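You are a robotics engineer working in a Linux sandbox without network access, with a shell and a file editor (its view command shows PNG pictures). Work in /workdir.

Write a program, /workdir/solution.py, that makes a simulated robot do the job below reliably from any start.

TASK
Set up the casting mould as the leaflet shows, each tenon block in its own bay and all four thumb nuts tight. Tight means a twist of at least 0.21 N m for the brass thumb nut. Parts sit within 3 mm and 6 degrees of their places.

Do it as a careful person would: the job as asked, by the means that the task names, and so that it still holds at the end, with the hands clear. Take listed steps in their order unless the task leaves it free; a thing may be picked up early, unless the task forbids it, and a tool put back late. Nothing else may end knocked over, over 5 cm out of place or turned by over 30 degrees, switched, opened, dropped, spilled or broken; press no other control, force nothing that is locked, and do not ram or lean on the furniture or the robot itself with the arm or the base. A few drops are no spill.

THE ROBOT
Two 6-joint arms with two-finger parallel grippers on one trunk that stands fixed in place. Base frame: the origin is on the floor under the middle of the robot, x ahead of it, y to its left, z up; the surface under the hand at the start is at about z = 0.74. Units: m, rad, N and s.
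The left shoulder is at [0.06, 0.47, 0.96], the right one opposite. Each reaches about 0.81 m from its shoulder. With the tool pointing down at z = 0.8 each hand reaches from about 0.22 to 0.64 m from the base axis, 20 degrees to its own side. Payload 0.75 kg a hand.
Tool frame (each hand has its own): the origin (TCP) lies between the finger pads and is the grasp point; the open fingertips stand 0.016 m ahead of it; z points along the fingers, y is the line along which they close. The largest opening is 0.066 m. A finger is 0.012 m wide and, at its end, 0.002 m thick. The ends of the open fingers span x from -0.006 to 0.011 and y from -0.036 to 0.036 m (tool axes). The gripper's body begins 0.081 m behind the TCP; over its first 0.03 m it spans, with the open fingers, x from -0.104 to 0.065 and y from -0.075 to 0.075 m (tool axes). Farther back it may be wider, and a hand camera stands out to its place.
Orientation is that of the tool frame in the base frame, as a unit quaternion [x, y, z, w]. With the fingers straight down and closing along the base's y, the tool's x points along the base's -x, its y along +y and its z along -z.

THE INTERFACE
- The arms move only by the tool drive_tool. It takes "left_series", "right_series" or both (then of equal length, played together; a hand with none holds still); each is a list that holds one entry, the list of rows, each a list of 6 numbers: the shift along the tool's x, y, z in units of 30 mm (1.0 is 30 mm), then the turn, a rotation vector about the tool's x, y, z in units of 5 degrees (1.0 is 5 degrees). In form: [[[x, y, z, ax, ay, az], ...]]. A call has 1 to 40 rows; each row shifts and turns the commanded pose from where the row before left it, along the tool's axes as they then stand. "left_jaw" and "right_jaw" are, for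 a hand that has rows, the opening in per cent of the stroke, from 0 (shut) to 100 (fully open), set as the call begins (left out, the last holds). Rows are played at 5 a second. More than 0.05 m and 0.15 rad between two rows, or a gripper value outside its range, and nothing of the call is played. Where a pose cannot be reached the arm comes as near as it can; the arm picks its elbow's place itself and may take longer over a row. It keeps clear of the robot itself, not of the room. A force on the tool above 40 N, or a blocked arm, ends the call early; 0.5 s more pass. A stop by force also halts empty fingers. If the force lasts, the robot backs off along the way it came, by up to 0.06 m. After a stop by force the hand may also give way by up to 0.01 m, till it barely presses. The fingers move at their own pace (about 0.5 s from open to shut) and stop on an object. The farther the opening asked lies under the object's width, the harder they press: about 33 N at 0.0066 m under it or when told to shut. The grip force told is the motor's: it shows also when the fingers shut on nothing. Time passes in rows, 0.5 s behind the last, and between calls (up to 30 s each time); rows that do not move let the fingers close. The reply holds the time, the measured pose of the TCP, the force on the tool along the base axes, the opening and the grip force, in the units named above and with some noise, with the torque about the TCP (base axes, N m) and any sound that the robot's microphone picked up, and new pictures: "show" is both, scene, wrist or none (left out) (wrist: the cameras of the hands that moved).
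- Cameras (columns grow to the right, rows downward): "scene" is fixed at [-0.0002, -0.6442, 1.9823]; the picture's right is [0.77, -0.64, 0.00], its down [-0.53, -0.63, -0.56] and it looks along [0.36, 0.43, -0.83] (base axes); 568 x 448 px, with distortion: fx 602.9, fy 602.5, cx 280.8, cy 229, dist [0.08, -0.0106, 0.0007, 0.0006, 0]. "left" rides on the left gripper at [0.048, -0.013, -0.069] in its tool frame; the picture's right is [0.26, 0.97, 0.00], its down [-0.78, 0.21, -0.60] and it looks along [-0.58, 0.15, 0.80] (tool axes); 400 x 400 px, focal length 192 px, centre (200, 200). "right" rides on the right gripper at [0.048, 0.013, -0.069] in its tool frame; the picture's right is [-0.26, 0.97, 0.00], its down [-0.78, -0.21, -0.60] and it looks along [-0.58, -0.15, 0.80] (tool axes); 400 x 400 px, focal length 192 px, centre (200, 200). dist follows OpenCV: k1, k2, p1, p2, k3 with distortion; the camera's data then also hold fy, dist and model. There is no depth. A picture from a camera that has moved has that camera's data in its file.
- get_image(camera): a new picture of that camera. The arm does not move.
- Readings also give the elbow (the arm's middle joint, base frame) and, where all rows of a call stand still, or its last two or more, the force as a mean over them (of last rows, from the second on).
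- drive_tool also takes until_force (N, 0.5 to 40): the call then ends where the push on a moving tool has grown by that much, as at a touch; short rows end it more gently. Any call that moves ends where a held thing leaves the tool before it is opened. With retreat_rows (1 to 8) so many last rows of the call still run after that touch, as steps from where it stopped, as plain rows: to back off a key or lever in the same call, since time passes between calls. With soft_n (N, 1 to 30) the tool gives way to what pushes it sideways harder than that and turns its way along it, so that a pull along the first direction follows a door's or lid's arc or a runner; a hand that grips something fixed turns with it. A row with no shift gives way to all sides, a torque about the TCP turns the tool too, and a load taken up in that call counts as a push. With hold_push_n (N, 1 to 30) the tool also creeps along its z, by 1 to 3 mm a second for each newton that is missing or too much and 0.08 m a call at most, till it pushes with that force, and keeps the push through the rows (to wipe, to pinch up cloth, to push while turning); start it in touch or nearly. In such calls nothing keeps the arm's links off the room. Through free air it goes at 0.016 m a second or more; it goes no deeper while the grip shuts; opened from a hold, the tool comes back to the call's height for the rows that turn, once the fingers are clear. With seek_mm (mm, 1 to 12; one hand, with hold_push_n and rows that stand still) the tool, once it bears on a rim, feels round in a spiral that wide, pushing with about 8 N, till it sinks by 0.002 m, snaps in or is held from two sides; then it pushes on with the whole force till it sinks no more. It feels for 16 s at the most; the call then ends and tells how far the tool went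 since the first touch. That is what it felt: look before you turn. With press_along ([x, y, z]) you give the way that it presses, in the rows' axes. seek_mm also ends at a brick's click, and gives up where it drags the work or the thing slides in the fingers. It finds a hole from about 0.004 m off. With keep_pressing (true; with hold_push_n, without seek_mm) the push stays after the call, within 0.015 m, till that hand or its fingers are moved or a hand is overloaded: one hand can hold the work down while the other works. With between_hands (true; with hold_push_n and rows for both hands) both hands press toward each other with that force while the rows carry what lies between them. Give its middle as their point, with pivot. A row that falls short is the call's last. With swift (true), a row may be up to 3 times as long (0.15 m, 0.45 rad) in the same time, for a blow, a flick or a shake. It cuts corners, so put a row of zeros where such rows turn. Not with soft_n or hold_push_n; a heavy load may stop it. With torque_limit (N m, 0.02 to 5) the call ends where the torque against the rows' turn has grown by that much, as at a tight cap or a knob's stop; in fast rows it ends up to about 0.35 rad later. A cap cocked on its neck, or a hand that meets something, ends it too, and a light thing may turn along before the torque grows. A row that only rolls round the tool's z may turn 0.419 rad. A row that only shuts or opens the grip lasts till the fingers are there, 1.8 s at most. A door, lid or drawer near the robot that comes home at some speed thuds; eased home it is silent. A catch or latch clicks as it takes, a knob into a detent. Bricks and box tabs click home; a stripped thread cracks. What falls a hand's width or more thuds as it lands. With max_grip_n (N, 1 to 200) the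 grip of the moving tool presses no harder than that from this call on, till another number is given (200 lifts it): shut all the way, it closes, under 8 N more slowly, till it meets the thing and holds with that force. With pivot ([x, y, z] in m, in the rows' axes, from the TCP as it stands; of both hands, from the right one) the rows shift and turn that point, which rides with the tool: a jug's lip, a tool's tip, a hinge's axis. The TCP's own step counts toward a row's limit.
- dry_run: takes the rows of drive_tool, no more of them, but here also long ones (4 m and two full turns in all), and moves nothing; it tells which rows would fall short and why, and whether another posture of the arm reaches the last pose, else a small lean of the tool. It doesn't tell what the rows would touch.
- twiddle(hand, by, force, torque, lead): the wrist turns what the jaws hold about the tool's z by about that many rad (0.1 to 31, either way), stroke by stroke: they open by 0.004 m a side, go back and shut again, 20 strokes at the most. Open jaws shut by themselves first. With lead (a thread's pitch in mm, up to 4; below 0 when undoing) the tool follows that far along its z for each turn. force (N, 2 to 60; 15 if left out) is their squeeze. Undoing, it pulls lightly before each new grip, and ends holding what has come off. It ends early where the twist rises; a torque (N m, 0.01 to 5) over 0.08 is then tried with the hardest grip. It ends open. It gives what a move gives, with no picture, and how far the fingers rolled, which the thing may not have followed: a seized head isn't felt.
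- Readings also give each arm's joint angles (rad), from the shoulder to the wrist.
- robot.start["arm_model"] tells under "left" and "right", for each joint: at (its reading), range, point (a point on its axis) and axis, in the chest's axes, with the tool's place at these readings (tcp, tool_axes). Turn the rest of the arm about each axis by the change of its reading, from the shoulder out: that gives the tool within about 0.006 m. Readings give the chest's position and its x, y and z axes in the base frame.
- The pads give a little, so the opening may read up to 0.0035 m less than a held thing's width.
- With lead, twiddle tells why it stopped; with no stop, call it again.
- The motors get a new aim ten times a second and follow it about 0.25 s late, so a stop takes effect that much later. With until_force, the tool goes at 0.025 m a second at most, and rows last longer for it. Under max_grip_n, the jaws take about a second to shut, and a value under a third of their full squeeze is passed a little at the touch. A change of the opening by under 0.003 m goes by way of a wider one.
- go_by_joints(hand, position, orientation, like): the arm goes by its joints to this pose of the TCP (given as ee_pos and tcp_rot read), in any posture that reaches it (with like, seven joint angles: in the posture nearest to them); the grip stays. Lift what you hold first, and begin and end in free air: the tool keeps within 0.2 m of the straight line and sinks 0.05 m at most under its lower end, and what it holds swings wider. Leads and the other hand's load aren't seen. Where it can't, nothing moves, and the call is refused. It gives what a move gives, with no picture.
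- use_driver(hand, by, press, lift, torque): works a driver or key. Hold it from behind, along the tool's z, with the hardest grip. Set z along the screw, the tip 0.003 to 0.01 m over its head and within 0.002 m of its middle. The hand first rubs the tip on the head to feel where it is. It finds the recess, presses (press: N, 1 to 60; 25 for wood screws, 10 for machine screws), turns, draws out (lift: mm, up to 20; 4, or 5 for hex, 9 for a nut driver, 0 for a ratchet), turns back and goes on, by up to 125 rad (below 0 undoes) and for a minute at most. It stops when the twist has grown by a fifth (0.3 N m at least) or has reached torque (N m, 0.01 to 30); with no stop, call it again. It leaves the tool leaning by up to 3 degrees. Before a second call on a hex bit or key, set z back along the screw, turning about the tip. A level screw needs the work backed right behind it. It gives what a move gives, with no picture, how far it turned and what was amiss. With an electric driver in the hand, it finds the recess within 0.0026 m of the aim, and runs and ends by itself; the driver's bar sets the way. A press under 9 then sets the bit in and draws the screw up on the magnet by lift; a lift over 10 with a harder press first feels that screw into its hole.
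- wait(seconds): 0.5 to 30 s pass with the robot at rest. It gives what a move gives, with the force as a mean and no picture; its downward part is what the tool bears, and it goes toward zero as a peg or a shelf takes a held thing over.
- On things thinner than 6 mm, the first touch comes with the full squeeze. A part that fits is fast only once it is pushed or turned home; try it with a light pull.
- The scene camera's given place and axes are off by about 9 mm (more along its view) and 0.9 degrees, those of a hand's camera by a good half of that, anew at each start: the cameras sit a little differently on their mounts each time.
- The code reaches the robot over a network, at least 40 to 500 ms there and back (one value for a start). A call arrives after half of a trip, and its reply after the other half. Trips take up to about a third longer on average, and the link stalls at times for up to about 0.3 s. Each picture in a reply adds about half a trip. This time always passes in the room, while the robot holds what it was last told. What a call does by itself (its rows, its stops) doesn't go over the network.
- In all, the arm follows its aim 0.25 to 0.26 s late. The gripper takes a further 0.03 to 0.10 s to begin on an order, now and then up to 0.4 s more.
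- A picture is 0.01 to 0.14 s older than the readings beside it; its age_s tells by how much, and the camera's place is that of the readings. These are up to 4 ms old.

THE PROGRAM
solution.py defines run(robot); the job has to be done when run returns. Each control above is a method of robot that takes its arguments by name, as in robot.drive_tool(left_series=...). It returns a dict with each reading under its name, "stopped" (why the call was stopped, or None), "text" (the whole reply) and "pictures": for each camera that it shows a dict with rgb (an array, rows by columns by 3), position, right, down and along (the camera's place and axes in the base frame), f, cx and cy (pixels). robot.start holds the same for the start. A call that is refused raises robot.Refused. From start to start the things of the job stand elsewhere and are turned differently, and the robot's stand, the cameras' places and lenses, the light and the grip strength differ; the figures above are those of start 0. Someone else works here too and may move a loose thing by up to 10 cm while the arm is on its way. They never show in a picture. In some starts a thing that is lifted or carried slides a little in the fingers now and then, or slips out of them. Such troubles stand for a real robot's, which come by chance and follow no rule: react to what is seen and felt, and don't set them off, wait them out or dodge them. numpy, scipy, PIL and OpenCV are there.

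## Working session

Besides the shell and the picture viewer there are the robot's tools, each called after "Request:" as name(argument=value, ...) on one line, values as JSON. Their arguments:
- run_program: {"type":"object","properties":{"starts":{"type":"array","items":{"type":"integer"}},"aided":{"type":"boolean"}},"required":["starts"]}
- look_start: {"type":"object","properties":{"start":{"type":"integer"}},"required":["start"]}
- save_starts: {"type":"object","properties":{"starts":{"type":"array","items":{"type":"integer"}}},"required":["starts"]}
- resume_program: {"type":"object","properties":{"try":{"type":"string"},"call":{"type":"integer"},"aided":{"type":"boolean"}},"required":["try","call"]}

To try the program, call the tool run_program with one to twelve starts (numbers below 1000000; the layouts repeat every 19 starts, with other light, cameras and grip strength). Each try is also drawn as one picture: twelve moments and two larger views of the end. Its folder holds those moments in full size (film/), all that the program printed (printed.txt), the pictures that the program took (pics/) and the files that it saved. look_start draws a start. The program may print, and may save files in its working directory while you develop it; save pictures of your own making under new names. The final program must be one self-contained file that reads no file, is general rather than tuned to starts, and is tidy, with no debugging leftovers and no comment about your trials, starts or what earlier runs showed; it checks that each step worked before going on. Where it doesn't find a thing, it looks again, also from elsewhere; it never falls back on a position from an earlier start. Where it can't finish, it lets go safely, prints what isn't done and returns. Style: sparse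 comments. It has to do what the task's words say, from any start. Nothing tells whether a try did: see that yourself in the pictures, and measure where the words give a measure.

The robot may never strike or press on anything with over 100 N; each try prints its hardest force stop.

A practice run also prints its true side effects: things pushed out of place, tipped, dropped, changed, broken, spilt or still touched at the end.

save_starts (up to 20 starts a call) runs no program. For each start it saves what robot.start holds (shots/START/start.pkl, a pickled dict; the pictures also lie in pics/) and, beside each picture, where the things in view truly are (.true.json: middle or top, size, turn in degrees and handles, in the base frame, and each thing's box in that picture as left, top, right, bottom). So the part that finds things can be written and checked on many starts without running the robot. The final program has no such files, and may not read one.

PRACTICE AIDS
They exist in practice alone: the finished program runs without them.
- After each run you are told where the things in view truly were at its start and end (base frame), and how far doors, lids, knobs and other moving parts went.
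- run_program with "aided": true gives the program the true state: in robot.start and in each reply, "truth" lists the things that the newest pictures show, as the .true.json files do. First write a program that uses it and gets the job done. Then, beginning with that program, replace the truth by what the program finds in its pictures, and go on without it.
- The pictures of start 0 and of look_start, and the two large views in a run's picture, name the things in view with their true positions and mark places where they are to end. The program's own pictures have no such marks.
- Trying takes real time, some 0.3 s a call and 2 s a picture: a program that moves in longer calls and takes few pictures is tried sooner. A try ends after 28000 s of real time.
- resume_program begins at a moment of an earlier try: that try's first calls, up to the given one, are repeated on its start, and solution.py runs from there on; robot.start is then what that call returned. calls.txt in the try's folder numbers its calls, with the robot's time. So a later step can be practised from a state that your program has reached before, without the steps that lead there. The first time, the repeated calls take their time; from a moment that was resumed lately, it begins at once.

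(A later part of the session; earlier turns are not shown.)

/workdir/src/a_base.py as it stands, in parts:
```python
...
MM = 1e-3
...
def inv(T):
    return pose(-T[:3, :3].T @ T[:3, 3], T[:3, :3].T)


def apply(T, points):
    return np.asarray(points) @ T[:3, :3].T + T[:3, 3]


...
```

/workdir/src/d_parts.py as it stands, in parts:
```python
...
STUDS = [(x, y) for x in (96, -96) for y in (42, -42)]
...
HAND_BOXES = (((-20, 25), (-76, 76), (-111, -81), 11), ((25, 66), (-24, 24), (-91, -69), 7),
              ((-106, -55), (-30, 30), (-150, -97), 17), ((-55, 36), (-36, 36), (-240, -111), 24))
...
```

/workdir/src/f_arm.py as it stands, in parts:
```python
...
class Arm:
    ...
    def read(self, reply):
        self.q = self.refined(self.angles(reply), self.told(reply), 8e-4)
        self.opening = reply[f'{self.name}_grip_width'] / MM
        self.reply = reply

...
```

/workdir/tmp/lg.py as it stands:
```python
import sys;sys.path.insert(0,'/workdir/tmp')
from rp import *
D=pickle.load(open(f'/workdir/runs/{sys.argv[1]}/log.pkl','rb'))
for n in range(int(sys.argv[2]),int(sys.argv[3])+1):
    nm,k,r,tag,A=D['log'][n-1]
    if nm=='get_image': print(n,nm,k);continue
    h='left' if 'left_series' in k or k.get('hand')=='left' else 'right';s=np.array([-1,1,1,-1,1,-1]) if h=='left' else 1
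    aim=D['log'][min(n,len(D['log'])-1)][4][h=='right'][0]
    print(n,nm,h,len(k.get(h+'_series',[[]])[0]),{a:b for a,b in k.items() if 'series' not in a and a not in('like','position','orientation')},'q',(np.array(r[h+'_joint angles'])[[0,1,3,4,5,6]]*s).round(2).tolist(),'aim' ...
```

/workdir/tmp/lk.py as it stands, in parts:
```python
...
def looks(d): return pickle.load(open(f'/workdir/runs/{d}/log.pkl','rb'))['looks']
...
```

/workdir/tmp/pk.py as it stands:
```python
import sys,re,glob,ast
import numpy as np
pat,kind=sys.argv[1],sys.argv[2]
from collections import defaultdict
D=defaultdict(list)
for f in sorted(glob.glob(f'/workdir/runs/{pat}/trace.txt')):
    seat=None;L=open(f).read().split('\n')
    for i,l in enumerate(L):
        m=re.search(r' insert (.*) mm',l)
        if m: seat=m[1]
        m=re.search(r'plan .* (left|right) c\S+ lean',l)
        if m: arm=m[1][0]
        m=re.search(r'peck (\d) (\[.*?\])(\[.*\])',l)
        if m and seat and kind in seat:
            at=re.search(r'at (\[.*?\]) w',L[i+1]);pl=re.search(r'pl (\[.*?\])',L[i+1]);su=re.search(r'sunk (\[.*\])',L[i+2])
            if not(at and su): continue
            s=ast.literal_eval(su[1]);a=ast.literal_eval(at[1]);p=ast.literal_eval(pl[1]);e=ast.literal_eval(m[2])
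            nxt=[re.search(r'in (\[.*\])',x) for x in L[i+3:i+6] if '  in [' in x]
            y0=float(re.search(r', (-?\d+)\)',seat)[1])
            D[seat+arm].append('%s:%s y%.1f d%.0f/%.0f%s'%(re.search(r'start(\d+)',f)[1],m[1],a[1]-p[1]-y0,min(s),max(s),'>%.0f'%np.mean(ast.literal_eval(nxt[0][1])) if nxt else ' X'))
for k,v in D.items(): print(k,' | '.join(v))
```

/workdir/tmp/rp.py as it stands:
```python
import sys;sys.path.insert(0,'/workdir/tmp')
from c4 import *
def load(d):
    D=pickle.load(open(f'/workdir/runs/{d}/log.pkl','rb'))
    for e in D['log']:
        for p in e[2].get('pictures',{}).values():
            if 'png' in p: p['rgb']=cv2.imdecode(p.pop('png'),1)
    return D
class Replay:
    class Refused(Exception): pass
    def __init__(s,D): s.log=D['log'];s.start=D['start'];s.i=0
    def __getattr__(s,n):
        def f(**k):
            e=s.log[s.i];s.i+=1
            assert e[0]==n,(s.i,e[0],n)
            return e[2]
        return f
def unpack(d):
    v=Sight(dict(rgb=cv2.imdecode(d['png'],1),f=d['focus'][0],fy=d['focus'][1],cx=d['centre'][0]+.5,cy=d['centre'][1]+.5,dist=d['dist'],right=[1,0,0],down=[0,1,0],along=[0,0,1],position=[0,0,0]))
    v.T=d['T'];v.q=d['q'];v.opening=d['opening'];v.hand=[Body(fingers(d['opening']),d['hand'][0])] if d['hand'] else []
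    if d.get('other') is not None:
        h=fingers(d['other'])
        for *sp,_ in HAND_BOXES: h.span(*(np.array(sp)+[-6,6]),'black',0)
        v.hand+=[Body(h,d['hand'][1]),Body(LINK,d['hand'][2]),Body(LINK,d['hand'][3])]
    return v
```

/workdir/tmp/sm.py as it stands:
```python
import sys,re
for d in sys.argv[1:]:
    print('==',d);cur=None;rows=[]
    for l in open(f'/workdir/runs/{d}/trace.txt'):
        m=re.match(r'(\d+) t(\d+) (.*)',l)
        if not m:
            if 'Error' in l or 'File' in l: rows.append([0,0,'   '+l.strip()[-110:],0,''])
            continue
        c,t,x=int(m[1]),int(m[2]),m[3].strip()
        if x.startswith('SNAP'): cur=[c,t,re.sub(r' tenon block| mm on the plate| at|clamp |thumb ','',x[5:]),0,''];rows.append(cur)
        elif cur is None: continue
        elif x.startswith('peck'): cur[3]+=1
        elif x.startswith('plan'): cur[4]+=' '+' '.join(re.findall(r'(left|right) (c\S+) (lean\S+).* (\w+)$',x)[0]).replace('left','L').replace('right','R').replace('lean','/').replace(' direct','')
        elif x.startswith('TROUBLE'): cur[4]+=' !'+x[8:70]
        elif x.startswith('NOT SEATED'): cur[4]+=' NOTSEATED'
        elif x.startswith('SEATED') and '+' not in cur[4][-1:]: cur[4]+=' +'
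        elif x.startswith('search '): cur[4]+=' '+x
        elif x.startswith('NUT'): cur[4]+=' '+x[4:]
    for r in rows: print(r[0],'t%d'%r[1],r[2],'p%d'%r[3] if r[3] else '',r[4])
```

```bash
cd /workdir; python3 tmp/sm.py 027_start22 027_start25 027_start30 | cut -c1-230
```

```text
== 027_start22
29 t51 blue (46, 47)   R c2.7 /12 stop
47 t98 blue (46, 47) p1  L c0.5 /20 +
67 t139 green (0, 47) p1  R c1.8 /40 +
86 t177 red (-46, 47) p1  R c1.4 /30 +
107 t217 end wall (0, -83)   L c2.3 /0 stop
126 t269 end wall (0, -83) p1  R c0.3 /10 +
150 t317 end wall (0, 83) p1  L c1.1 /20 +
174 t364 bay wall (69, 0) p1  L c1.9 /40 +
200 t413 bay wall (23, 0) p1  L c0.8 /30 +
227 t472 bay wall (-23, 0) p1  L c0.4 /20 +
252 t521 bay wall (-69, 0) p1  L c0.2 /10 +
279 t572 bar (0, 42) p1  R c2.6 /50 +
309 t630 bar (0, -42) p1  R c0.8 /20 +
341 t693 washer (96, 42) p1  L c2.3 /29 +
372 t756 washer (96, -42) p1  R c1.2 /35 +
403 t816 washer (-96, 42) p1  R c0.7 /20 +
432 t870 washer (-96, -42) p1  R c0.3 /1 +
460 t922 nut (96, 42) p3  L c0.7 /30 +
504 t1006 run nut (96, 42)   L /40 arc90
563 t1203 nut (96, -42) p5  R c1.0 /40 +
622 t1311 run nut (96, -42)   R /44 arc75
693 t1528 nut (-96, 42) p1  L c0.0 /5 +
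716 t1573 run nut (-96, 42)   L /0 arc180
752 t1733 nut (-96, -42) p9  L c0.3 /15 +
842 t1892 run nut (-96, -42)   R /0 arc180
874 t2042 tighten nut (96, 42)   L /44 arc105 twist 0.24
954 t2205 tighten nut (-96, -42)   R /0 arc180 twist 0.26
1019 t2345 tighten nut (96, -42)   R /48 arc90 twist 0.44
1048 t2404 tighten nut (-96, 42)   L /0 arc180 twist 0.35
1083 t2480 tighten nut (96, 42)   L /44 arc105 twist 0.28
1129 t2575 tighten nut (-96, -42)   R /0 arc180 twist 0.32
1150 t2626 tighten nut (96, -42)   R /48 arc90 twist 0.45
1164 t2655 tighten nut (-96, 42)   L /0 arc180 twist 0.40
1182 t2695 end  
== 027_start25
29 t41 blue (46, 47)   R c3.6 /40 stop
46 t80 blue (46, 47) p1  L c0.2 /20 +
66 t119 green (0, 47)   R c2.1 /0 stop R c2.1 /0 stop
83 t155 green (0, 47) p1  L c0.1 /10 +
102 t189 red (-46, 47)   R c2.2 /10 stop
117 t218 red (-46, 47) p1  L c0.0 /0 +
136 t250 end wall (0, -83) p3  L c2.5 /41 +
174 t305 end wall (0, 83) p1  L c1.1 /10 +
196 t337 bay wall (69, 0) p1  L c1.7 /40 +
222 t381 bay wall (23, 0) p1  L c0.6 /20 +
248 t430 bay wall (-23, 0) p1  L c0.3 /10 +
275 t473 bay wall (-69, 0) p1  L c0.1 /0 +
303 t516 bar (0, 42)   R c2.2 /10 stop
320 t567 bar (0, 42) p1  L c0.1 /10 +
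353 t619 bar (0, -42) p1  R c1.5 /40 +
384 t664 washer (96, 42) p1  L c0.7 /25 +
413 t709 washer (96, -42)   R c3.6 /5 stop
429 t764 washer (96, -42) p2  L c1.5 /35 +
468 t824 washer (-96, 42) p1  R c1.2 /35 +
497 t870 washer (-96, -42) p1  R c0.4 /20 +
525 t905 nut (96, 42) p2  L c0.5 /30 +
559 t952 run nut (96, 42)   L /48 arc120
604 t1134 nut (96, -42) p1  L c1.3 /45 +
625 t1176 run nut (96, -42)   L /48 arc68
703 t1421 nut (-96, 42) p1  R c0.8 /35 +
730 t1464 run nut (-96, 42)   L /0 arc180
763 t1602 nut (-96, -42) p1  R c1.3 /41 +
786 t1646 run nut (-96, -42)   L /4 arc180
818 t1788 tighten nut (96, 42)   L /36 arc105 twist 0.36
859 t1865 tighten nut (-96, -42)   L /0 arc180 twist 0.27
918 t1968 tighten nut (96, -42)   L /48 arc68 twist 0.32
957 t2051 tighten nut (-96, 42)   L /0 arc180 twist 0.32
999 t2124 tighten nut (96, 42)   L /48 arc120 twist 0.33
1014 t2156 tighten nut (-96, -42)   L /0 arc180 twist 0.36
1029 t2186 tighten nut (96, -42)   L /44 arc75 !the left arm stopped in row 9 (left hand): the held thing left NOTSEATED search green tenon block
1100 t2310 green (0, 47)   L c16.4 /6 stop search green tenon block !no green tenon block is found within reach search green tenon block
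1340 t2712 green (0, 47)   search green tenon block !no green tenon block is found within reach search green tenon block
1579 t3067 green (0, 47)   search green tenon block !no green tenon block is found within reach search green tenon block
0 t0    File "solution.py", line 2393, in g  
0 t0    File "solution.py", line 2275, in search  
0 t0    File "solution.py", line 2261, in look_at  
0 t0    File "solution.py", line 2393, in g  
0 t0    File "solution.py", line 1894, in look  
0 t0    File "solution.py", line 1432, in picture  
0 t0    File "solution.py", line 2377, in f  
0 t0    if s.time>G.get('cap',9e9): raise TimeoutError('cap')  
0 t0    TimeoutError: cap  
== 027_start30
29 t45 blue (46, 47)   R c3.1 /0 stop
44 t82 blue (46, 47) p1  L c1.1 /40 +
64 t123 green (0, 47) p4  L c2.8 /40 !the left arm stopped in row 10 (left hand): FORCE 46 N (the re !the left arm stopped in row 4 (left hand): FORCE 45 N (the rea !the left arm stopped in row 10 (left hand): FORCE 43 N (the re !
128 t236 green (0, 47) p4  L c1.5 /50 !the left arm stopped in row 3 (left hand): FORCE 40 N (the rea !the left arm stopped in row 6 (left hand): FORCE 40 N (the rea
184 t340 green (0, 47) p1  L c0.7 /30 +
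204 t377 red (-46, 47)   R c2.5 /0 stop
222 t420 red (-46, 47) p1  L c0.5 /30 L c0.5 /20 +
244 t463 end wall (0, -83)   L c3.4 /30 stop
260 t500 end wall (0, -83) p1  R c0.6 /30 +
285 t545 end wall (0, 83)   L c6.7 /31 stop
302 t582 end wall (0, 83) p1  L c0.8 /20 +
326 t628 bay wall (69, 0) p2  L c4.5 /60 +
360 t708 bay wall (23, 0) p1  L c1.8 /50 +
386 t745 bay wall (-23, 0) p2  L c1.0 /30 +
421 t811 bay wall (-69, 0) p1  L c0.6 /20 +
450 t864 bar (0, 42) p1  R c2.7 /50 +
481 t919 bar (0, -42) p1  R c2.2 /31 +
513 t974 washer (96, 42)   R c4.8 /46 stop
530 t1044 washer (96, 42)   L c3.1 /35 !the left arm stopped in row 1 (left hand): FORCE 40 N (the rea NOTSEATED NOTSEATED search bay wall
663 t1285 green (0, 47)   !no green tenon block is found within reach search bay wall
784 t1509 green (0, 47)   !no green tenon block is found within reach search bay wall
841 t1627 green (0, 47)   L c21.6 /23 stop L c21.5 /29 stop L c21.2 /16 stop search green tenon block !no green tenon block is found within reach
964 t1896 end  
```

```bash
cd /workdir; cat tmp/tr.sh; tmp/tr.sh 027_start30 64 100 190; python3 - <<'E'
import re,glob,numpy as np
L=[]
for f in glob.glob('/workdir/runs/027_*/trace.txt'):
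    T=open(f).read().split('\n')
    for a,b in zip(T,T[1:]):
        if ' land ' in a and 'peck' in b:
            L.append((f[-12:-10],a.split()[0],eval(a[a.index('['):])))
print(len(L))
for k in range(3):
    v=np.array([l[2][k] for l in L if len(l[2])>k]);print(k,len(v),np.percentile(v,[50,75,90,97,100]))
print([l for l in L if l[2][-1]>3 or max(l[2])>7])
E
```

```text
#!/bin/bash
# tr.sh run from to
awk -v a=$2 -v b=$3 '$1+0>=a && $1+0<=b' /workdir/runs/$1/trace.txt | sed 's/, /,/g; s/ t[0-9]* / /; s/\.0,/,/g; s/\.0\]/]/g' | cut -c1-${4:-190}
64  look#7 cam [0.62] dr [0.5] pl [-0.8,-0.3,-0]
64  SEATED blue tenon block at (46,47) mm on the plate [0.48,0.48][0.97,0.97] 
64 SNAP green tenon block at (0,47) mm on the plate
64 plan green tenon block [-179,-186,4] tilt0 left c2.8 lean40 [-0,-0,7] direct
66  look#8 cam [0.49] dr [1.1] pl [-0.8,-0.3,-0]
66  confirm True fit0.49 [-0.1,-0.2,-0.2][0,-0,-0]
69  land [2.8,1.7,1.1]
73  look#9 cam [0.62] dr [0.2] pl [-0.8,-0.3,-0] held[0.48,0.48,0.45][0.88,0.88,0.85] [2,0.3,-1.2][-0.6,-0.8,0.8] at [-178.9,-183.3,44.3] w45.3
73  taken [3.3,-0.4,-2][6.4,-0.7,0.8]
73 insert green tenon block at (0,47) mm on the plate
76  look#10 cam [0.66] dr [0.3] pl [-0.5,-0.1,-0.1] held[0.37,0.36,0.37][0.84,0.83,0.84] [-0.3,0.4,0.5][-0.1,0.1,0.2] at [-1.3,52.6,54.6] w45.3
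76   sunk [-16.4,-16.3,-16.8,-16.8]
78  land [2.1,0.9]
79   peck 1 [8.6,0,7.3][-2,-1.2,1.1]
80  look#11 cam [0.65] dr [0.3] pl [-0.6,0.1,-0.1] held[0.24,0.39,0.4][0.71,0.88,0.89] [-1.3,0.1,-0.7][0.8,-13.3,-1.2] at [6.2,48.6,44.5] w44.4
80   sunk [-4.4,-11.2,-2.6,-9.3]
82  look#12 cam [0.67] dr [0.3] pl [-0.5,-0.3,-0.1] held[0.45,0.45,0.45][0.92,0.93,0.93] [0.2,0.1,-0.2][-0.1,-0.2,-0.2] at [6.8,53.1,48.6] w44.4
85  land [19.2,17.1,16]
86 TROUBLE the left arm stopped in row 10 (left hand): FORCE 46 N (the readings are from af
86   peck 2 [13,4.8,23.1][-2.7,1.3,-0.2]
87  look#13 cam [0.62] dr [0.4] pl [-0.6,-0.7,-0] held[0.45,0.45,0.45][0.92,0.92,0.92] [0,0,-0.1][0.1,-0,-0.1] at [11.5,53,60.8] w44.4
87   sunk [-23.5,-24.3,-21.3,-22.1]
90  look#14 cam [0.63] dr [0.4] pl [-0.6,-0.6,-0] held[0.48,0.48,0.49][0.94,0.94,0.95] [-0.1,-0,-0.3][-0.1,0,0] at [8.3,56,63.4] w44.4
90   sunk [-25.6,-25.3,-25.4,-25.2]
92  look#15 cam [0.64] dr [0.5] pl [-0.7,-0.7,-0] held[0.49,0.48,0.49][0.95,0.95,0.95] [0.1,-0,-0][-0,0,-0] at [7.7,56.1,62.7] w44.4
92   sunk [-24.9,-24.7,-24.7,-24.6]
94  look#16 cam [0.64] dr [0.4] pl [-0.6,-0.6,0] held[0.47,0.47,0.47][0.93,0.93,0.94] [0,0,0.2][-0,0.1,-0] at [6.4,56.3,61.5] w44.4
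94   sunk [-23.5,-23.4,-23.5,-23.5]
96  look#17 cam [0.64] dr [0.4] pl [-0.7,-0.5,-0] held[0.47,0.47,0.47][0.93,0.93,0.93] [0,-0,0.1][0,0,0] at [4.9,57.2,60] w44.4
96   sunk [-21.9,-22,-22,-22.2]
98  look#18 cam [0.63] dr [0.5] pl [-0.7,-0.5,-0] held[0.47,0.47,0.47][0.93,0.93,0.93] [-0,0,0.1][0,0.1,-0] at [5,57.2,60] w44.4
98   sunk [-21.9,-22,-22,-22.1]
100  look#19 cam [0.62] dr [0.5] pl [-0.7,-0.5,-0] held[0.47,0.47,0.47][0.93,0.93,0.93] [0,-0,-0][-0,-0,0] at [5.1,56.8,60.2] w44.4
100   sunk [-22.1,-22.1,-22.3,-22.4]
199
0 199 [2.4  3.4  4.32 5.4  7.6 ]
1 161 [1.5  2.2  3.1  3.92 8.1 ]
2 96 [1.4   1.925 2.75  4.175 8.6  ]
[('20', '100', [3.6, 3.0, 3.3]), ('30', '149', [5.2, 3.5, 4.7]), ('30', '162', [7.2, 8.1, 8.6]), ('30', '349', [1.6, 1.5, 3.8]), ('30', '499', [2.2, 3.6, 3.8]), ('22', '295', [2.2, 5.6, 4.6]), ('28', '330', [5.9, 3.4, 3.4]), ('23', '379', [7.6, 3.5, 2.1]), ('23', '559', [4.6, 5.0, 4.1])]
```

```bash
cd /workdir; cat tmp/lk.py; python3 tmp/pk.py '027_*' 'bay wall' | cut -c1-200 | head -80
```

```text
import sys;sys.path.insert(0,'/workdir/tmp')
from rp import *
def looks(d): return pickle.load(open(f'/workdir/runs/{d}/log.pkl','rb'))['looks']
def restore(L):
    v=unpack(L['view']);LEAFLET.T=L['leaflet'];PLATE.T[:]=L.get('plate',np.eye(4));parts=[Part(KINDS[k],T) for k,T,s in L['parts']]
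    held=Part(KINDS[L['held'][0]],L['held'][1]) if L['held'] else None
    return v,parts,held
def pic(L,scale=1.6,over=True,crop=None):
    v,parts,held=restore(L);B=parts+([held] if held else [])
    return draw(v,(B+LANDMARKS) if over else [Body(Shape().box((0,0,-900),(1,1,1),'none'))],FURNITURE+B+v.hand,scale,crop=crop)
if __name__=='__main__':
    Ls=looks(sys.argv[1]);ims=[]
    for a in sys.argv[2:]:
        im=pic(Ls[int(a.rstrip('r'))],over=not a.endswith('r'));cv2.putText(im,a,(5,20),0,.7,(0,255,255),2);ims.append(im)
    while len(ims)%3 and len(ims)>3: ims.append(0*ims[0])
    cv2.imwrite('/workdir/tmp/o.png',np.vstack([np.hstack(ims[i:i+3]) for i in range(0,len(ims),3)]))
bay wall at (69, 0)l 20:1 y2.8 d11/12>19 | 22:1 y-0.1 d5/6>12 | 23:1 y-2.7 d-1/5 X | 23:2 y-1.0 d-1/7 X | 23:3 y-1.4 d-2/-1 X | 23:0 y-2.9 d-1/8 X | 23:1 y-1.4 d5/7>9 | 25:1 y-1.3 d11/11>18 | 26:1 y0.
bay wall at (23, 0)l 20:1 y2.8 d6/6>16 | 22:1 y-0.9 d6/6>12 | 23:1 y-2.1 d-0/1 X | 23:2 y-0.3 d-0/-0 X | 23:0 y-2.5 d1/2 X | 23:1 y-0.8 d9/10>15 | 25:1 y-1.2 d5/6>16 | 26:1 y0.3 d5/6>14 | 28:1 y-1.8 d
bay wall at (-23, 0)l 20:1 y4.5 d7/9>17 | 22:1 y3.2 d8/9>16 | 23:1 y1.5 d11/12>17 | 25:1 y0.7 d9/10>20 | 26:1 y0.5 d6/8>14 | 28:1 y0.4 d10/10>16 | 29:1 y-3.9 d0/6 X | 29:2 y-0.4 d8/8>17 | 30:1 y-0.9 d
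bay wall at (-69, 0)l 20:1 y1.4 d6/10 X | 20:2 y4.9 d10/18>31 | 20:1 y2.9 d6/8>18 | 20:1 y3.5 d6/8>17 | 20:1 y4.3 d8/10>19 | 20:1 y2.2 d8/9>15 | 22:1 y2.3 d9/12>16 | 23:1 y2.1 d10/10>16 | 25:1 y0.9 d8
```

```bash
cd /workdir/tmp; export OPENBLAS_NUM_THREADS=1; python3 lk.py 027_start30 10 11 12 13 14 14r; python3 lg.py 027_start30 76 90 | cut -c1-220
```

```text
76 get_image {'camera': 'left'}
77 drive_tool left 6 {} q [-0.84, 0.92, 1.09, 0.67, 0.88, 1.94] aim [-0.84, 0.88, 1.09, 0.67, 0.87, 1.94] F [14.9, -17.1, -5.3] w 0.0452 None | 
78 drive_tool left 6 {} q [-0.84, 0.92, 1.09, 0.66, 0.88, 1.94] aim [-0.84, 0.88, 1.09, 0.66, 0.87, 1.94] F [15.4, -18.0, -6.3] w 0.0452 None | 
79 drive_tool left 11 {} q [-0.84, 0.88, 1.2, 0.83, 0.74, 1.72] aim [-0.85, 0.87, 1.2, 0.83, 0.74, 1.73] F [14.9, -15.8, 0.4] w 0.0444 None | 
80 get_image {'camera': 'left'}
81 drive_tool left 6 {} q [-0.83, 0.87, 1.21, 0.81, 0.74, 1.74] aim [-0.83, 0.83, 1.2, 0.81, 0.74, 1.73] F [9.0, -11.6, -8.0] w 0.0444 None | 
82 get_image {'camera': 'left'}
83 drive_tool left 7 {} q [-0.84, 0.84, 1.32, 1.17, 0.67, 1.39] aim [-0.87, 0.85, 1.33, 1.17, 0.67, 1.39] F [8.2, -4.9, 12.1] w 0.0444 None | 
84 drive_tool left 6 {} q [-0.85, 0.84, 1.33, 1.18, 0.68, 1.4] aim [-0.88, 0.86, 1.34, 1.17, 0.67, 1.39] F [3.6, 2.1, 19.2] w 0.0444 None | 
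85 drive_tool left 6 {} q [-0.85, 0.84, 1.32, 1.16, 0.69, 1.42] aim [-0.89, 0.87, 1.34, 1.16, 0.67, 1.39] F [2.1, 5.4, 23.5] w 0.0444 None | 
86 drive_tool left 11 {} q [-0.86, 0.84, 1.34, 1.25, 0.68, 1.36] aim [-0.86, 0.84, 1.34, 1.25, 0.68, 1.36] F [0.4, -1.6, 1.6] w 0.0444 stopped in row 10 (left hand): the force on the tool passed its limit at 46 N (the re
87 get_image {'camera': 'left'}
88 go_by_joints left 0 {'hand': 'left'} q [-0.86, 0.84, 1.34, 1.24, 0.68, 1.36] aim [-0.86, 0.81, 1.33, 1.24, 0.68, 1.35] F [4.0, -4.2, -5.9] w 0.0444 None | 
89 drive_tool left 2 {} q [-0.87, 0.84, 1.35, 1.28, 0.74, 1.34] aim [-0.9, 0.85, 1.35, 1.28, 0.75, 1.34] F [0.6, 3.1, 8.1] w 0.0444 None | 
90 get_image {'camera': 'left'}
```

View /workdir/tmp/o.png

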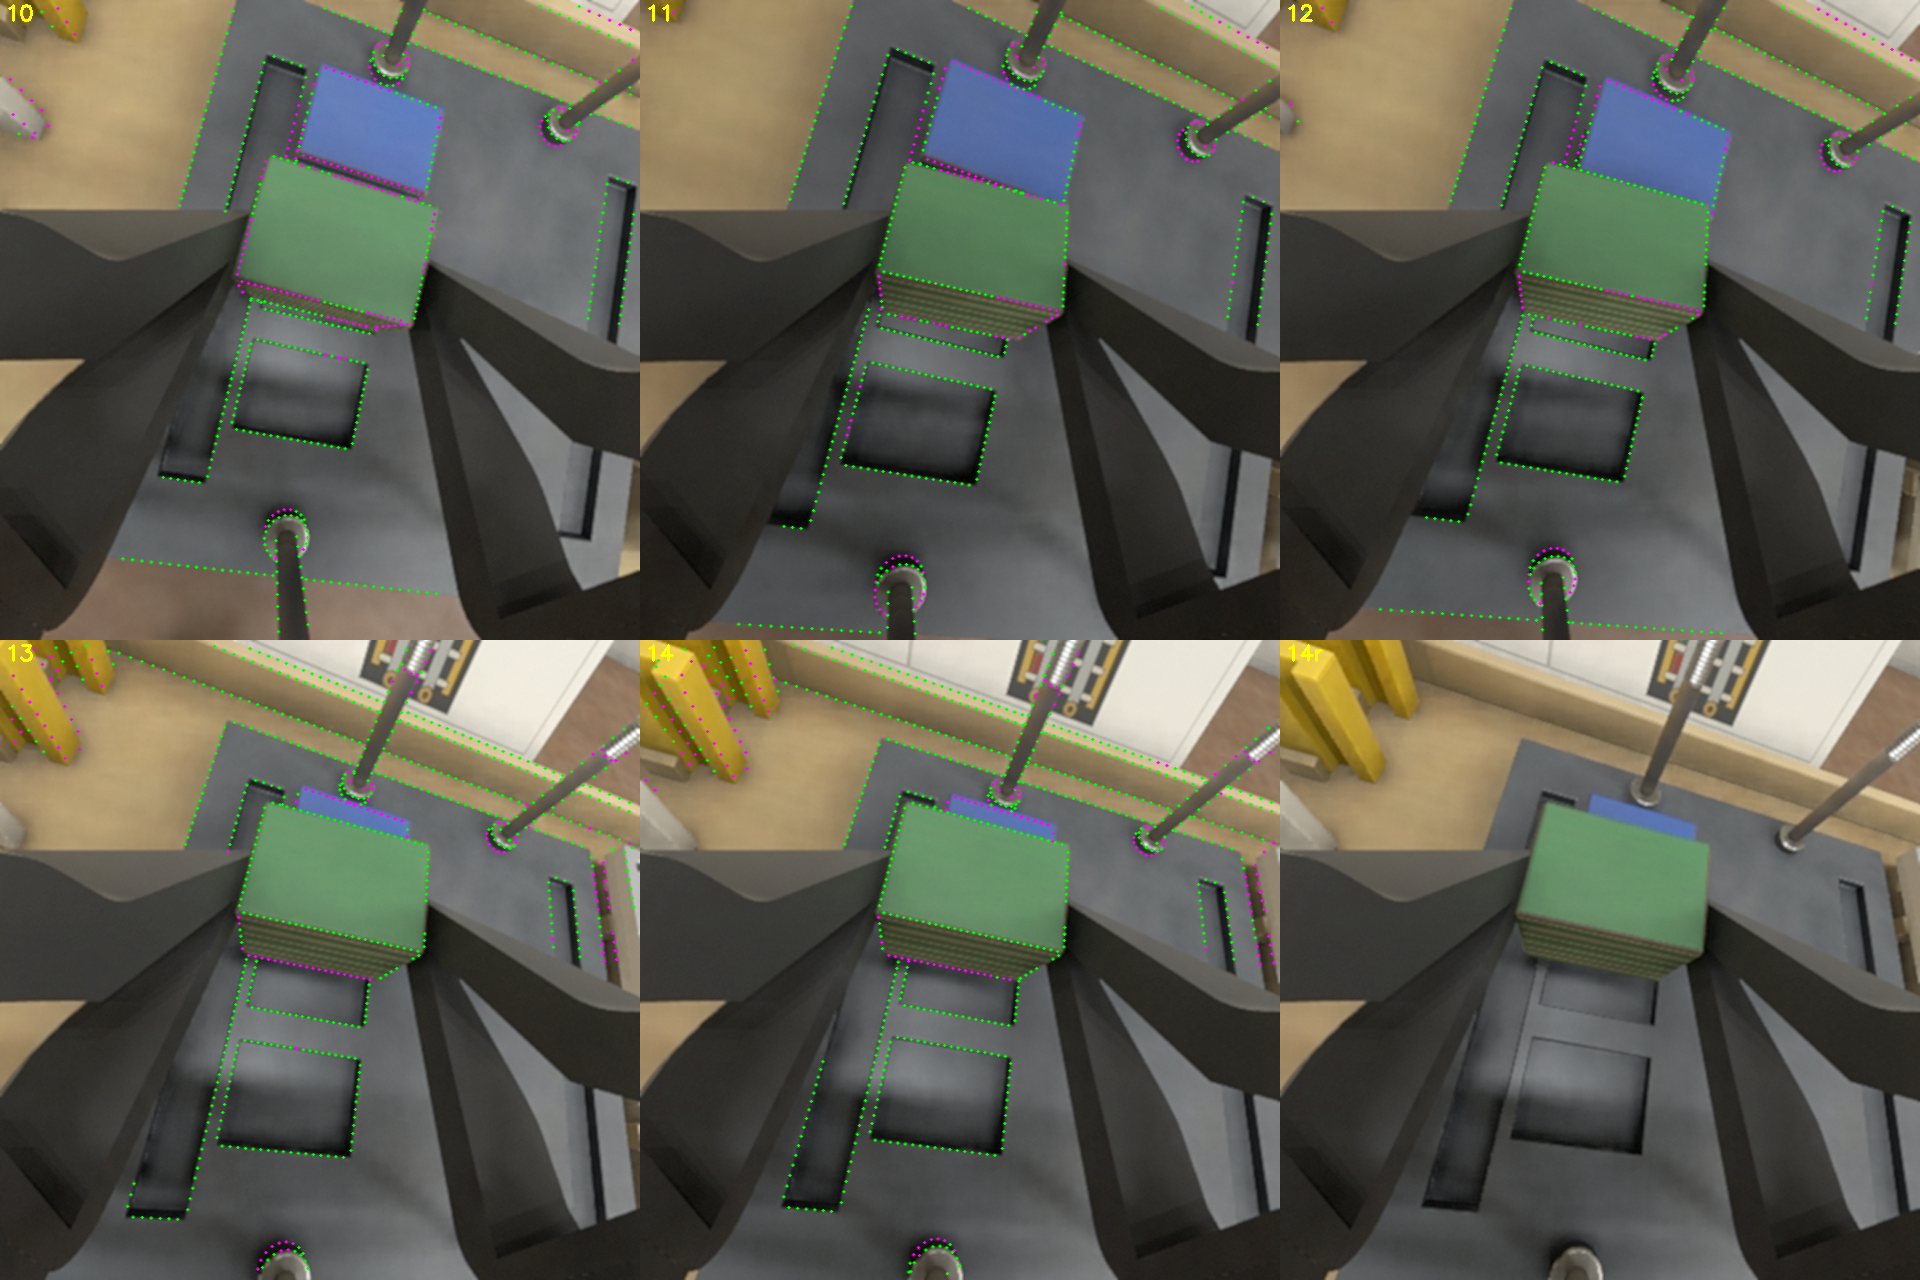

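```bash
cd /workdir/tmp; export OPENBLAS_NUM_THREADS=1; cat > h1.py <<'E'
from lk import *
Ls=looks('027_start30')
for n in (10,11,12,13,14,15,16,17,18,19,20,21,22,30,31,32,33,34,35,36):
    L=Ls[n];T=L['tool'];P=L['plate']
    tops=apply(P,np.array([(x,y,100) for x,y in STUDS])*MM)
    loc=apply(inv(T),tops)*1e3
    print(n,L['call'],L['arm'],np.round(loc[2:]).tolist(),'lean %.0f'%np.degrees(np.arccos(-T[2,2])))
E
python3 h1.py; grep -n "def clearance" -A22 ../src/b_shapes.py
```

```text
10 76 left [[-42.0, 9.0, -81.0], [-43.0, 93.0, -83.0]] lean 41
11 80 left [[-40.0, 5.0, -95.0], [-45.0, 89.0, -95.0]] lean 42
12 82 left [[-45.0, 10.0, -92.0], [-50.0, 94.0, -91.0]] lean 41
13 87 left [[-35.0, 15.0, -95.0], [-37.0, 99.0, -92.0]] lean 53
14 90 left [[-31.0, 15.0, -92.0], [-31.0, 99.0, -93.0]] lean 55
15 92 left [[-31.0, 15.0, -92.0], [-31.0, 99.0, -93.0]] lean 54
16 94 left [[-29.0, 15.0, -92.0], [-29.0, 99.0, -93.0]] lean 54
17 96 left [[-28.0, 15.0, -91.0], [-28.0, 99.0, -93.0]] lean 54
18 98 left [[-28.0, 15.0, -91.0], [-28.0, 99.0, -93.0]] lean 54
19 100 left [[-28.0, 15.0, -91.0], [-28.0, 99.0, -92.0]] lean 54
20 105 left [[-30.0, 15.0, -92.0], [-26.0, 98.0, -93.0]] lean 51
21 110 left [[-31.0, 15.0, -92.0], [-33.0, 99.0, -88.0]] lean 53
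22 115 left [[-85.0, 11.0, -66.0], [-85.0, 95.0, -66.0]] lean 61
30 146 left [[-45.0, 11.0, -90.0], [-49.0, 94.0, -90.0]] lean 42
31 151 left [[-40.0, 6.0, -88.0], [-39.0, 90.0, -87.0]] lean 50
32 156 left [[-40.0, 5.0, -95.0], [-41.0, 89.0, -97.0]] lean 56
33 159 left [[-39.0, 8.0, -83.0], [-41.0, 92.0, -83.0]] lean 47
34 164 left [[-39.0, 7.0, -99.0], [-45.0, 91.0, -98.0]] lean 50
35 166 left [[-40.0, 9.0, -92.0], [-41.0, 93.0, -92.0]] lean 48
36 171 left [[-64.0, 4.0, -79.0], [-66.0, 88.0, -80.0]] lean 56
126:def clearance(points, bodies, most=0.03):
127-    """Least signed distance between the points and the bodies, up to `most`."""
128-    points = points.reshape(-1, 3)
129-    for body in bodies:
130-        shape = body.shape
131-        local = apply(inv(body.T), points)
132-        local = local[((local > shape.low - max(most, 0)) & (local < shape.high + max(most, 0))).all(1)]
133-        if len(local):
134-            for centre, axes, half, _ in shape.boxes:
135-                most = min(most, outside(np.abs((local - centre) @ axes) - half).min())
136-            for centre, radius, half, _, _ in shape.cylinders:
137-                e = local - centre
138-                most = min(most, outside(np.column_stack([np.hypot(e[:, 0], e[:, 1]) - radius,
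139-                                                          np.abs(e[:, 2]) - half])).min())
140-            for planes, _ in shape.hulls:
141-                most = min(most, (local @ planes[:, :3].T + planes[:, 3]).max(1).min())
142-    return most
143-
144-
145-def level_under(point, bodies):
146-    """Height of the first surface below a point."""
147-    return point[2] - cast(bodies, point, -UP[None])[0][0]
148-
```

```bash
cd /workdir/tmp; export OPENBLAS_NUM_THREADS=1; cat > h2.py <<'E'
from lk import *
import glob
pts=[]
for d in sorted(glob.glob('/workdir/runs/02[0-7]_*')):
    try: Ls=looks(d.split('/')[-1])
    except Exception as e: continue
    for n,L in enumerate(Ls):
        T=L['tool'];P=L.get('plate',np.eye(4))
        tops=apply(P,np.array([(x,y,100) for x,y in STUDS])*MM)
        for p in apply(inv(T),tops)*1e3:
            if abs(p[1])<80 and -130<p[0]<90 and -170<p[2]<-55: pts.append((*p,d.endswith('027_start30') and n<37))
pts=np.array(pts);print(len(pts))
im=np.full((700,1800,3),255,np.uint8)
for k,(lo,hi) in enumerate(((0,33),(33,80))):
    f=lambda x,z:(int((x+130)*4+900*k),int((-z-40)*4))
    for x,y,z,_ in HAND_BOXES:
        if y[1]>lo+3: cv2.rectangle(im,f(x[0],z[0]),f(x[1],z[1]),(0,150,0),1)
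    for x,y,z,b in pts:
        if lo<=abs(y)<hi: cv2.circle(im,f(x,z),3,(0,0,255) if b else (200,0,0),-1)
    for x in range(-120,90,20): cv2.putText(im,str(x),f(x,-45),0,.4,(0,0,0))
    for z in range(-60,-170,-20): cv2.putText(im,str(z),f(-130,z),0,.4,(0,0,0))
cv2.imwrite('o.png',im)
E
python3 h2.py
```

```text
199
```

View /workdir/tmp/o.png

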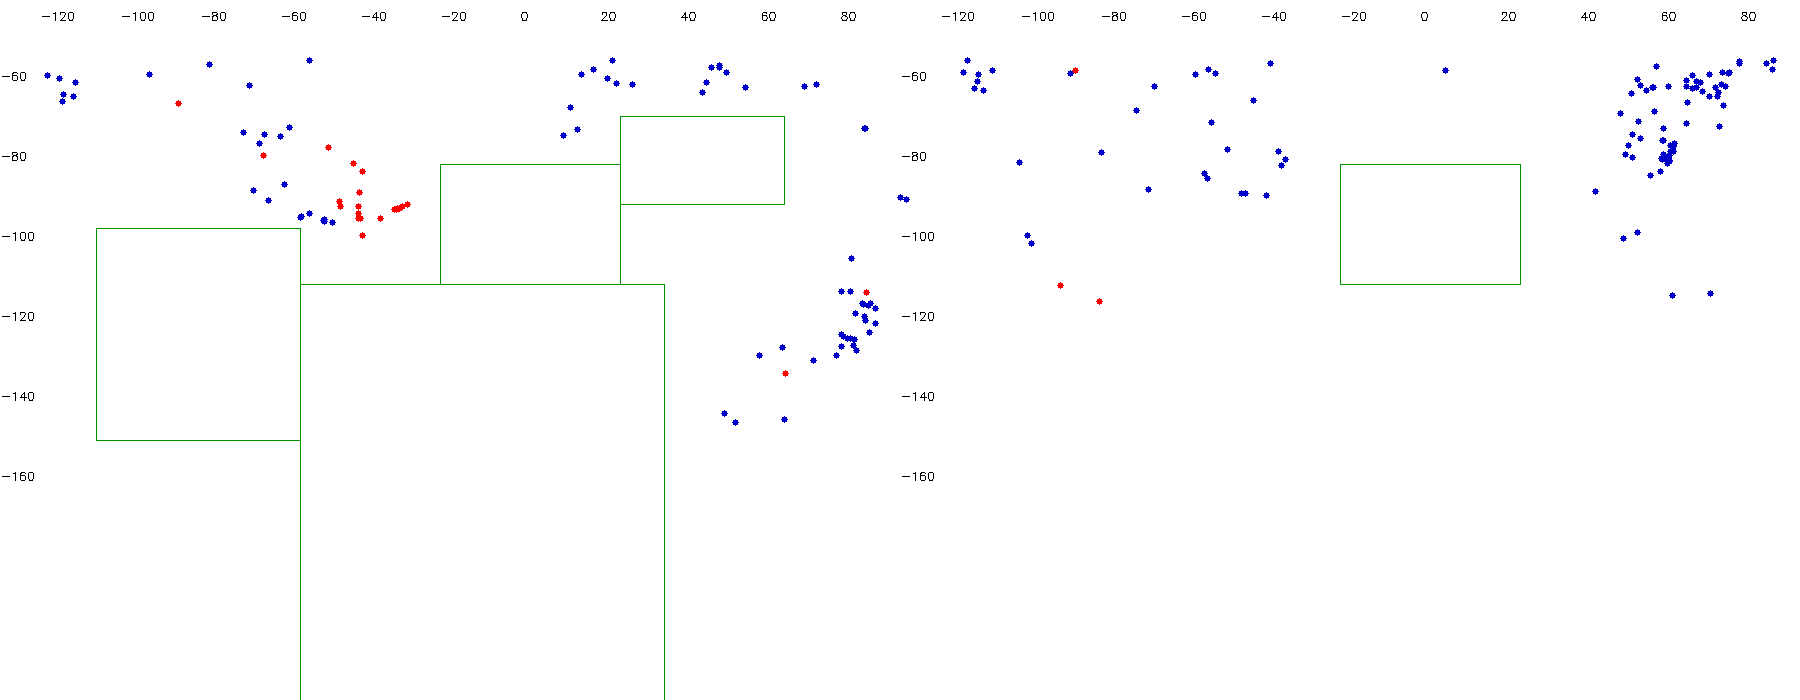

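```bash
cd /workdir/tmp; export OPENBLAS_NUM_THREADS=1; python3 - <<'E'
import re,glob,numpy as np
L=[]
for f in glob.glob('/workdir/runs/027_*/trace.txt'):
    T=open(f).read().split('\n')
    for a,b in zip(T,T[1:]):
        if ' land ' in a: L.append((f[-12:-10],a.split()[0],eval(a[a.index('['):])))
print(len(L))
print([l for l in L if l[2][0]>7 or max(l[2][1:]+[0])>5])
E
grep -h TROUBLE ../runs/027_*/trace.txt | cut -d' ' -f3- | sed 's/row [0-9]*//; s/[0-9][0-9] N.*//' | sort | uniq -c | sort -rn; grep FORCE ../runs/027_*/trace.txt | cut -c9-100; python3 lg.py 027_start30 533 541 | cut -c1-200
```

```text
504
[('20', '449', [2.8, 5.4, 1.6, 2.8]), ('20', '466', [8.3, 3.1, 2.1, 2.3]), ('20', '474', [13.5, 6.8]), ('20', '490', [15.2, 4.2, 5.1, 6.9]), ('20', '507', [16.8, 17.7]), ('30', '85', [19.2, 17.1, 16.0]), ('30', '103', [10.4, 9.8, 9.9]), ('30', '108', [12.5, 11.5, 10.2]), ('30', '154', [17.3, 17.3, 17.6]), ('30', '162', [7.2, 8.1, 8.6]), ('26', '600', [7.6, 2.2, 1.7, 3.0]), ('26', '831', [7.9, 2.9, 1.4, 1.4]), ('22', '295', [2.2, 5.6, 4.6]), ('22', '1136', [9.0, 9.2, 5.8, 3.9]), ('31', '402', [19.1, 19.9, 19.2]), ('25', '1003', [8.1, 0.2]), ('25', '1018', [7.8, 0.9]), ('25', '1035', [7.8, 2.0, 2.6, 3.4]), ('23', '379', [7.6, 3.5, 2.1])]
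     20 TROUBLE no green tenon block is found within reach
     10 TROUBLE no clear way for the left arm
      7 TROUBLE the left arm stopped in  (left hand): FORCE 
      5 TROUBLE the green tenon block is not where it seemed to be
      2 TROUBLE the left arm stopped in  (left hand): the held thing left the tool; the com
      2 TROUBLE the fingers did not get down round the clamp bar
      2 TROUBLE the fingers did not close on the end wall
      1 TROUBLE the washer does not go in
      1 TROUBLE the washer cannot be put in as it is held
      1 TROUBLE the twist gets no higher than 0.
      1 TROUBLE the right arm stopped in  (right hand): FORCE 
      1 TROUBLE the nut does not show on its stud
      1 TROUBLE the fingers did not get down round the end wall
      1 TROUBLE the end wall cannot be put in as it is held
      1 TROUBLE the blue tenon block cannot be put in as it is held
      1 TROUBLE the bay wall has slipped out of the fingers
      1 TROUBLE no clear way for the right arm
027_start30/trace.txt:86 t172 TROUBLE the left arm stopped in row 10 (left hand): FORCE 46 N
027_start30/trace.txt:104 t191 TROUBLE the left arm stopped in row 4 (left hand): FORCE 45 N
027_start30/trace.txt:109 t200 TROUBLE the left arm stopped in row 10 (left hand): FORCE 43 
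027_start30/trace.txt:112 t205 TROUBLE the left arm stopped in row 6 (left hand): FORCE 41 N
027_start30/trace.txt:155 t291 TROUBLE the left arm stopped in row 3 (left hand): FORCE 40 N
027_start30/trace.txt:169 t312 TROUBLE the left arm stopped in row 6 (left hand): FORCE 40 N
027_start30/trace.txt:539 t1070 TROUBLE the left arm stopped in row 1 (left hand): FORCE 40 
027_start31/trace.txt:403 t879 TROUBLE the right arm stopped in row 10 (right hand): FORCE 4
533 get_image {'camera': 'left'}
534 drive_tool left 6 {'left_jaw': 51.515151515151516} q [-1.19, 0.98, 1.1, 0.6, 0.69, -1.05] aim [-1.19, 0.97, 1.09, 0.61, 0.68, -1.06] F [-5.2, 15.0, 6.1] w 0.0338 None | 
535 drive_tool left 6 {'left_jaw': 51.515151515151516} q [-1.19, 0.97, 1.1, 0.62, 0.68, -1.07] aim [-1.19, 0.97, 1.09, 0.62, 0.67, -1.06] F [-3.6, 7.7, 4.7] w 0.0338 None | 
536 drive_tool left 6 {'left_jaw': 51.515151515151516} q [-1.18, 0.97, 1.12, 0.61, 0.67, -1.07] aim [-1.19, 0.97, 1.09, 0.61, 0.67, -1.06] F [-4.9, 11.6, 5.6] w 0.0338 None | 
537 drive_tool left 4 {} q [-1.18, 0.99, 1.11, 0.62, 0.66, -1.09] aim [-1.19, 0.99, 1.08, 0.62, 0.66, -1.07] F [-5.4, 14.4, 6.7] w 0.0339 None | 
538 drive_tool left 1 {} q [-1.18, 1.0, 1.11, 0.63, 0.65, -1.09] aim [-1.19, 1.0, 1.08, 0.62, 0.66, -1.08] F [-5.6, 15.9, 7.0] w 0.0336 None | 
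539 drive_tool left 3 {'left_jaw': 0.0} q [-1.18, 1.0, 1.11, 0.63, 0.65, -1.08] aim [-1.19, 0.99, 1.11, 0.63, 0.65, -1.08] F [-0.4, 3.5, -0.1] w 0.0254 stopped in row 1 (left hand): the force on the t
540 drive_tool left 4 {} q [-1.18, 0.94, 1.11, 0.6, 0.68, -1.05] aim [-1.19, 0.92, 1.11, 0.59, 0.69, -1.04] F [7.6, -18.1, -9.1] w 0.0257 None | 
541 go_by_joints left 0 {'hand': 'left'} q [-1.19, 0.94, 1.11, 0.59, 0.68, -1.06] aim [-1.19, 0.91, 1.09, 0.59, 0.68, -1.05] F [0.7, 0.0, -4.0] w 0.0257 None | 
```

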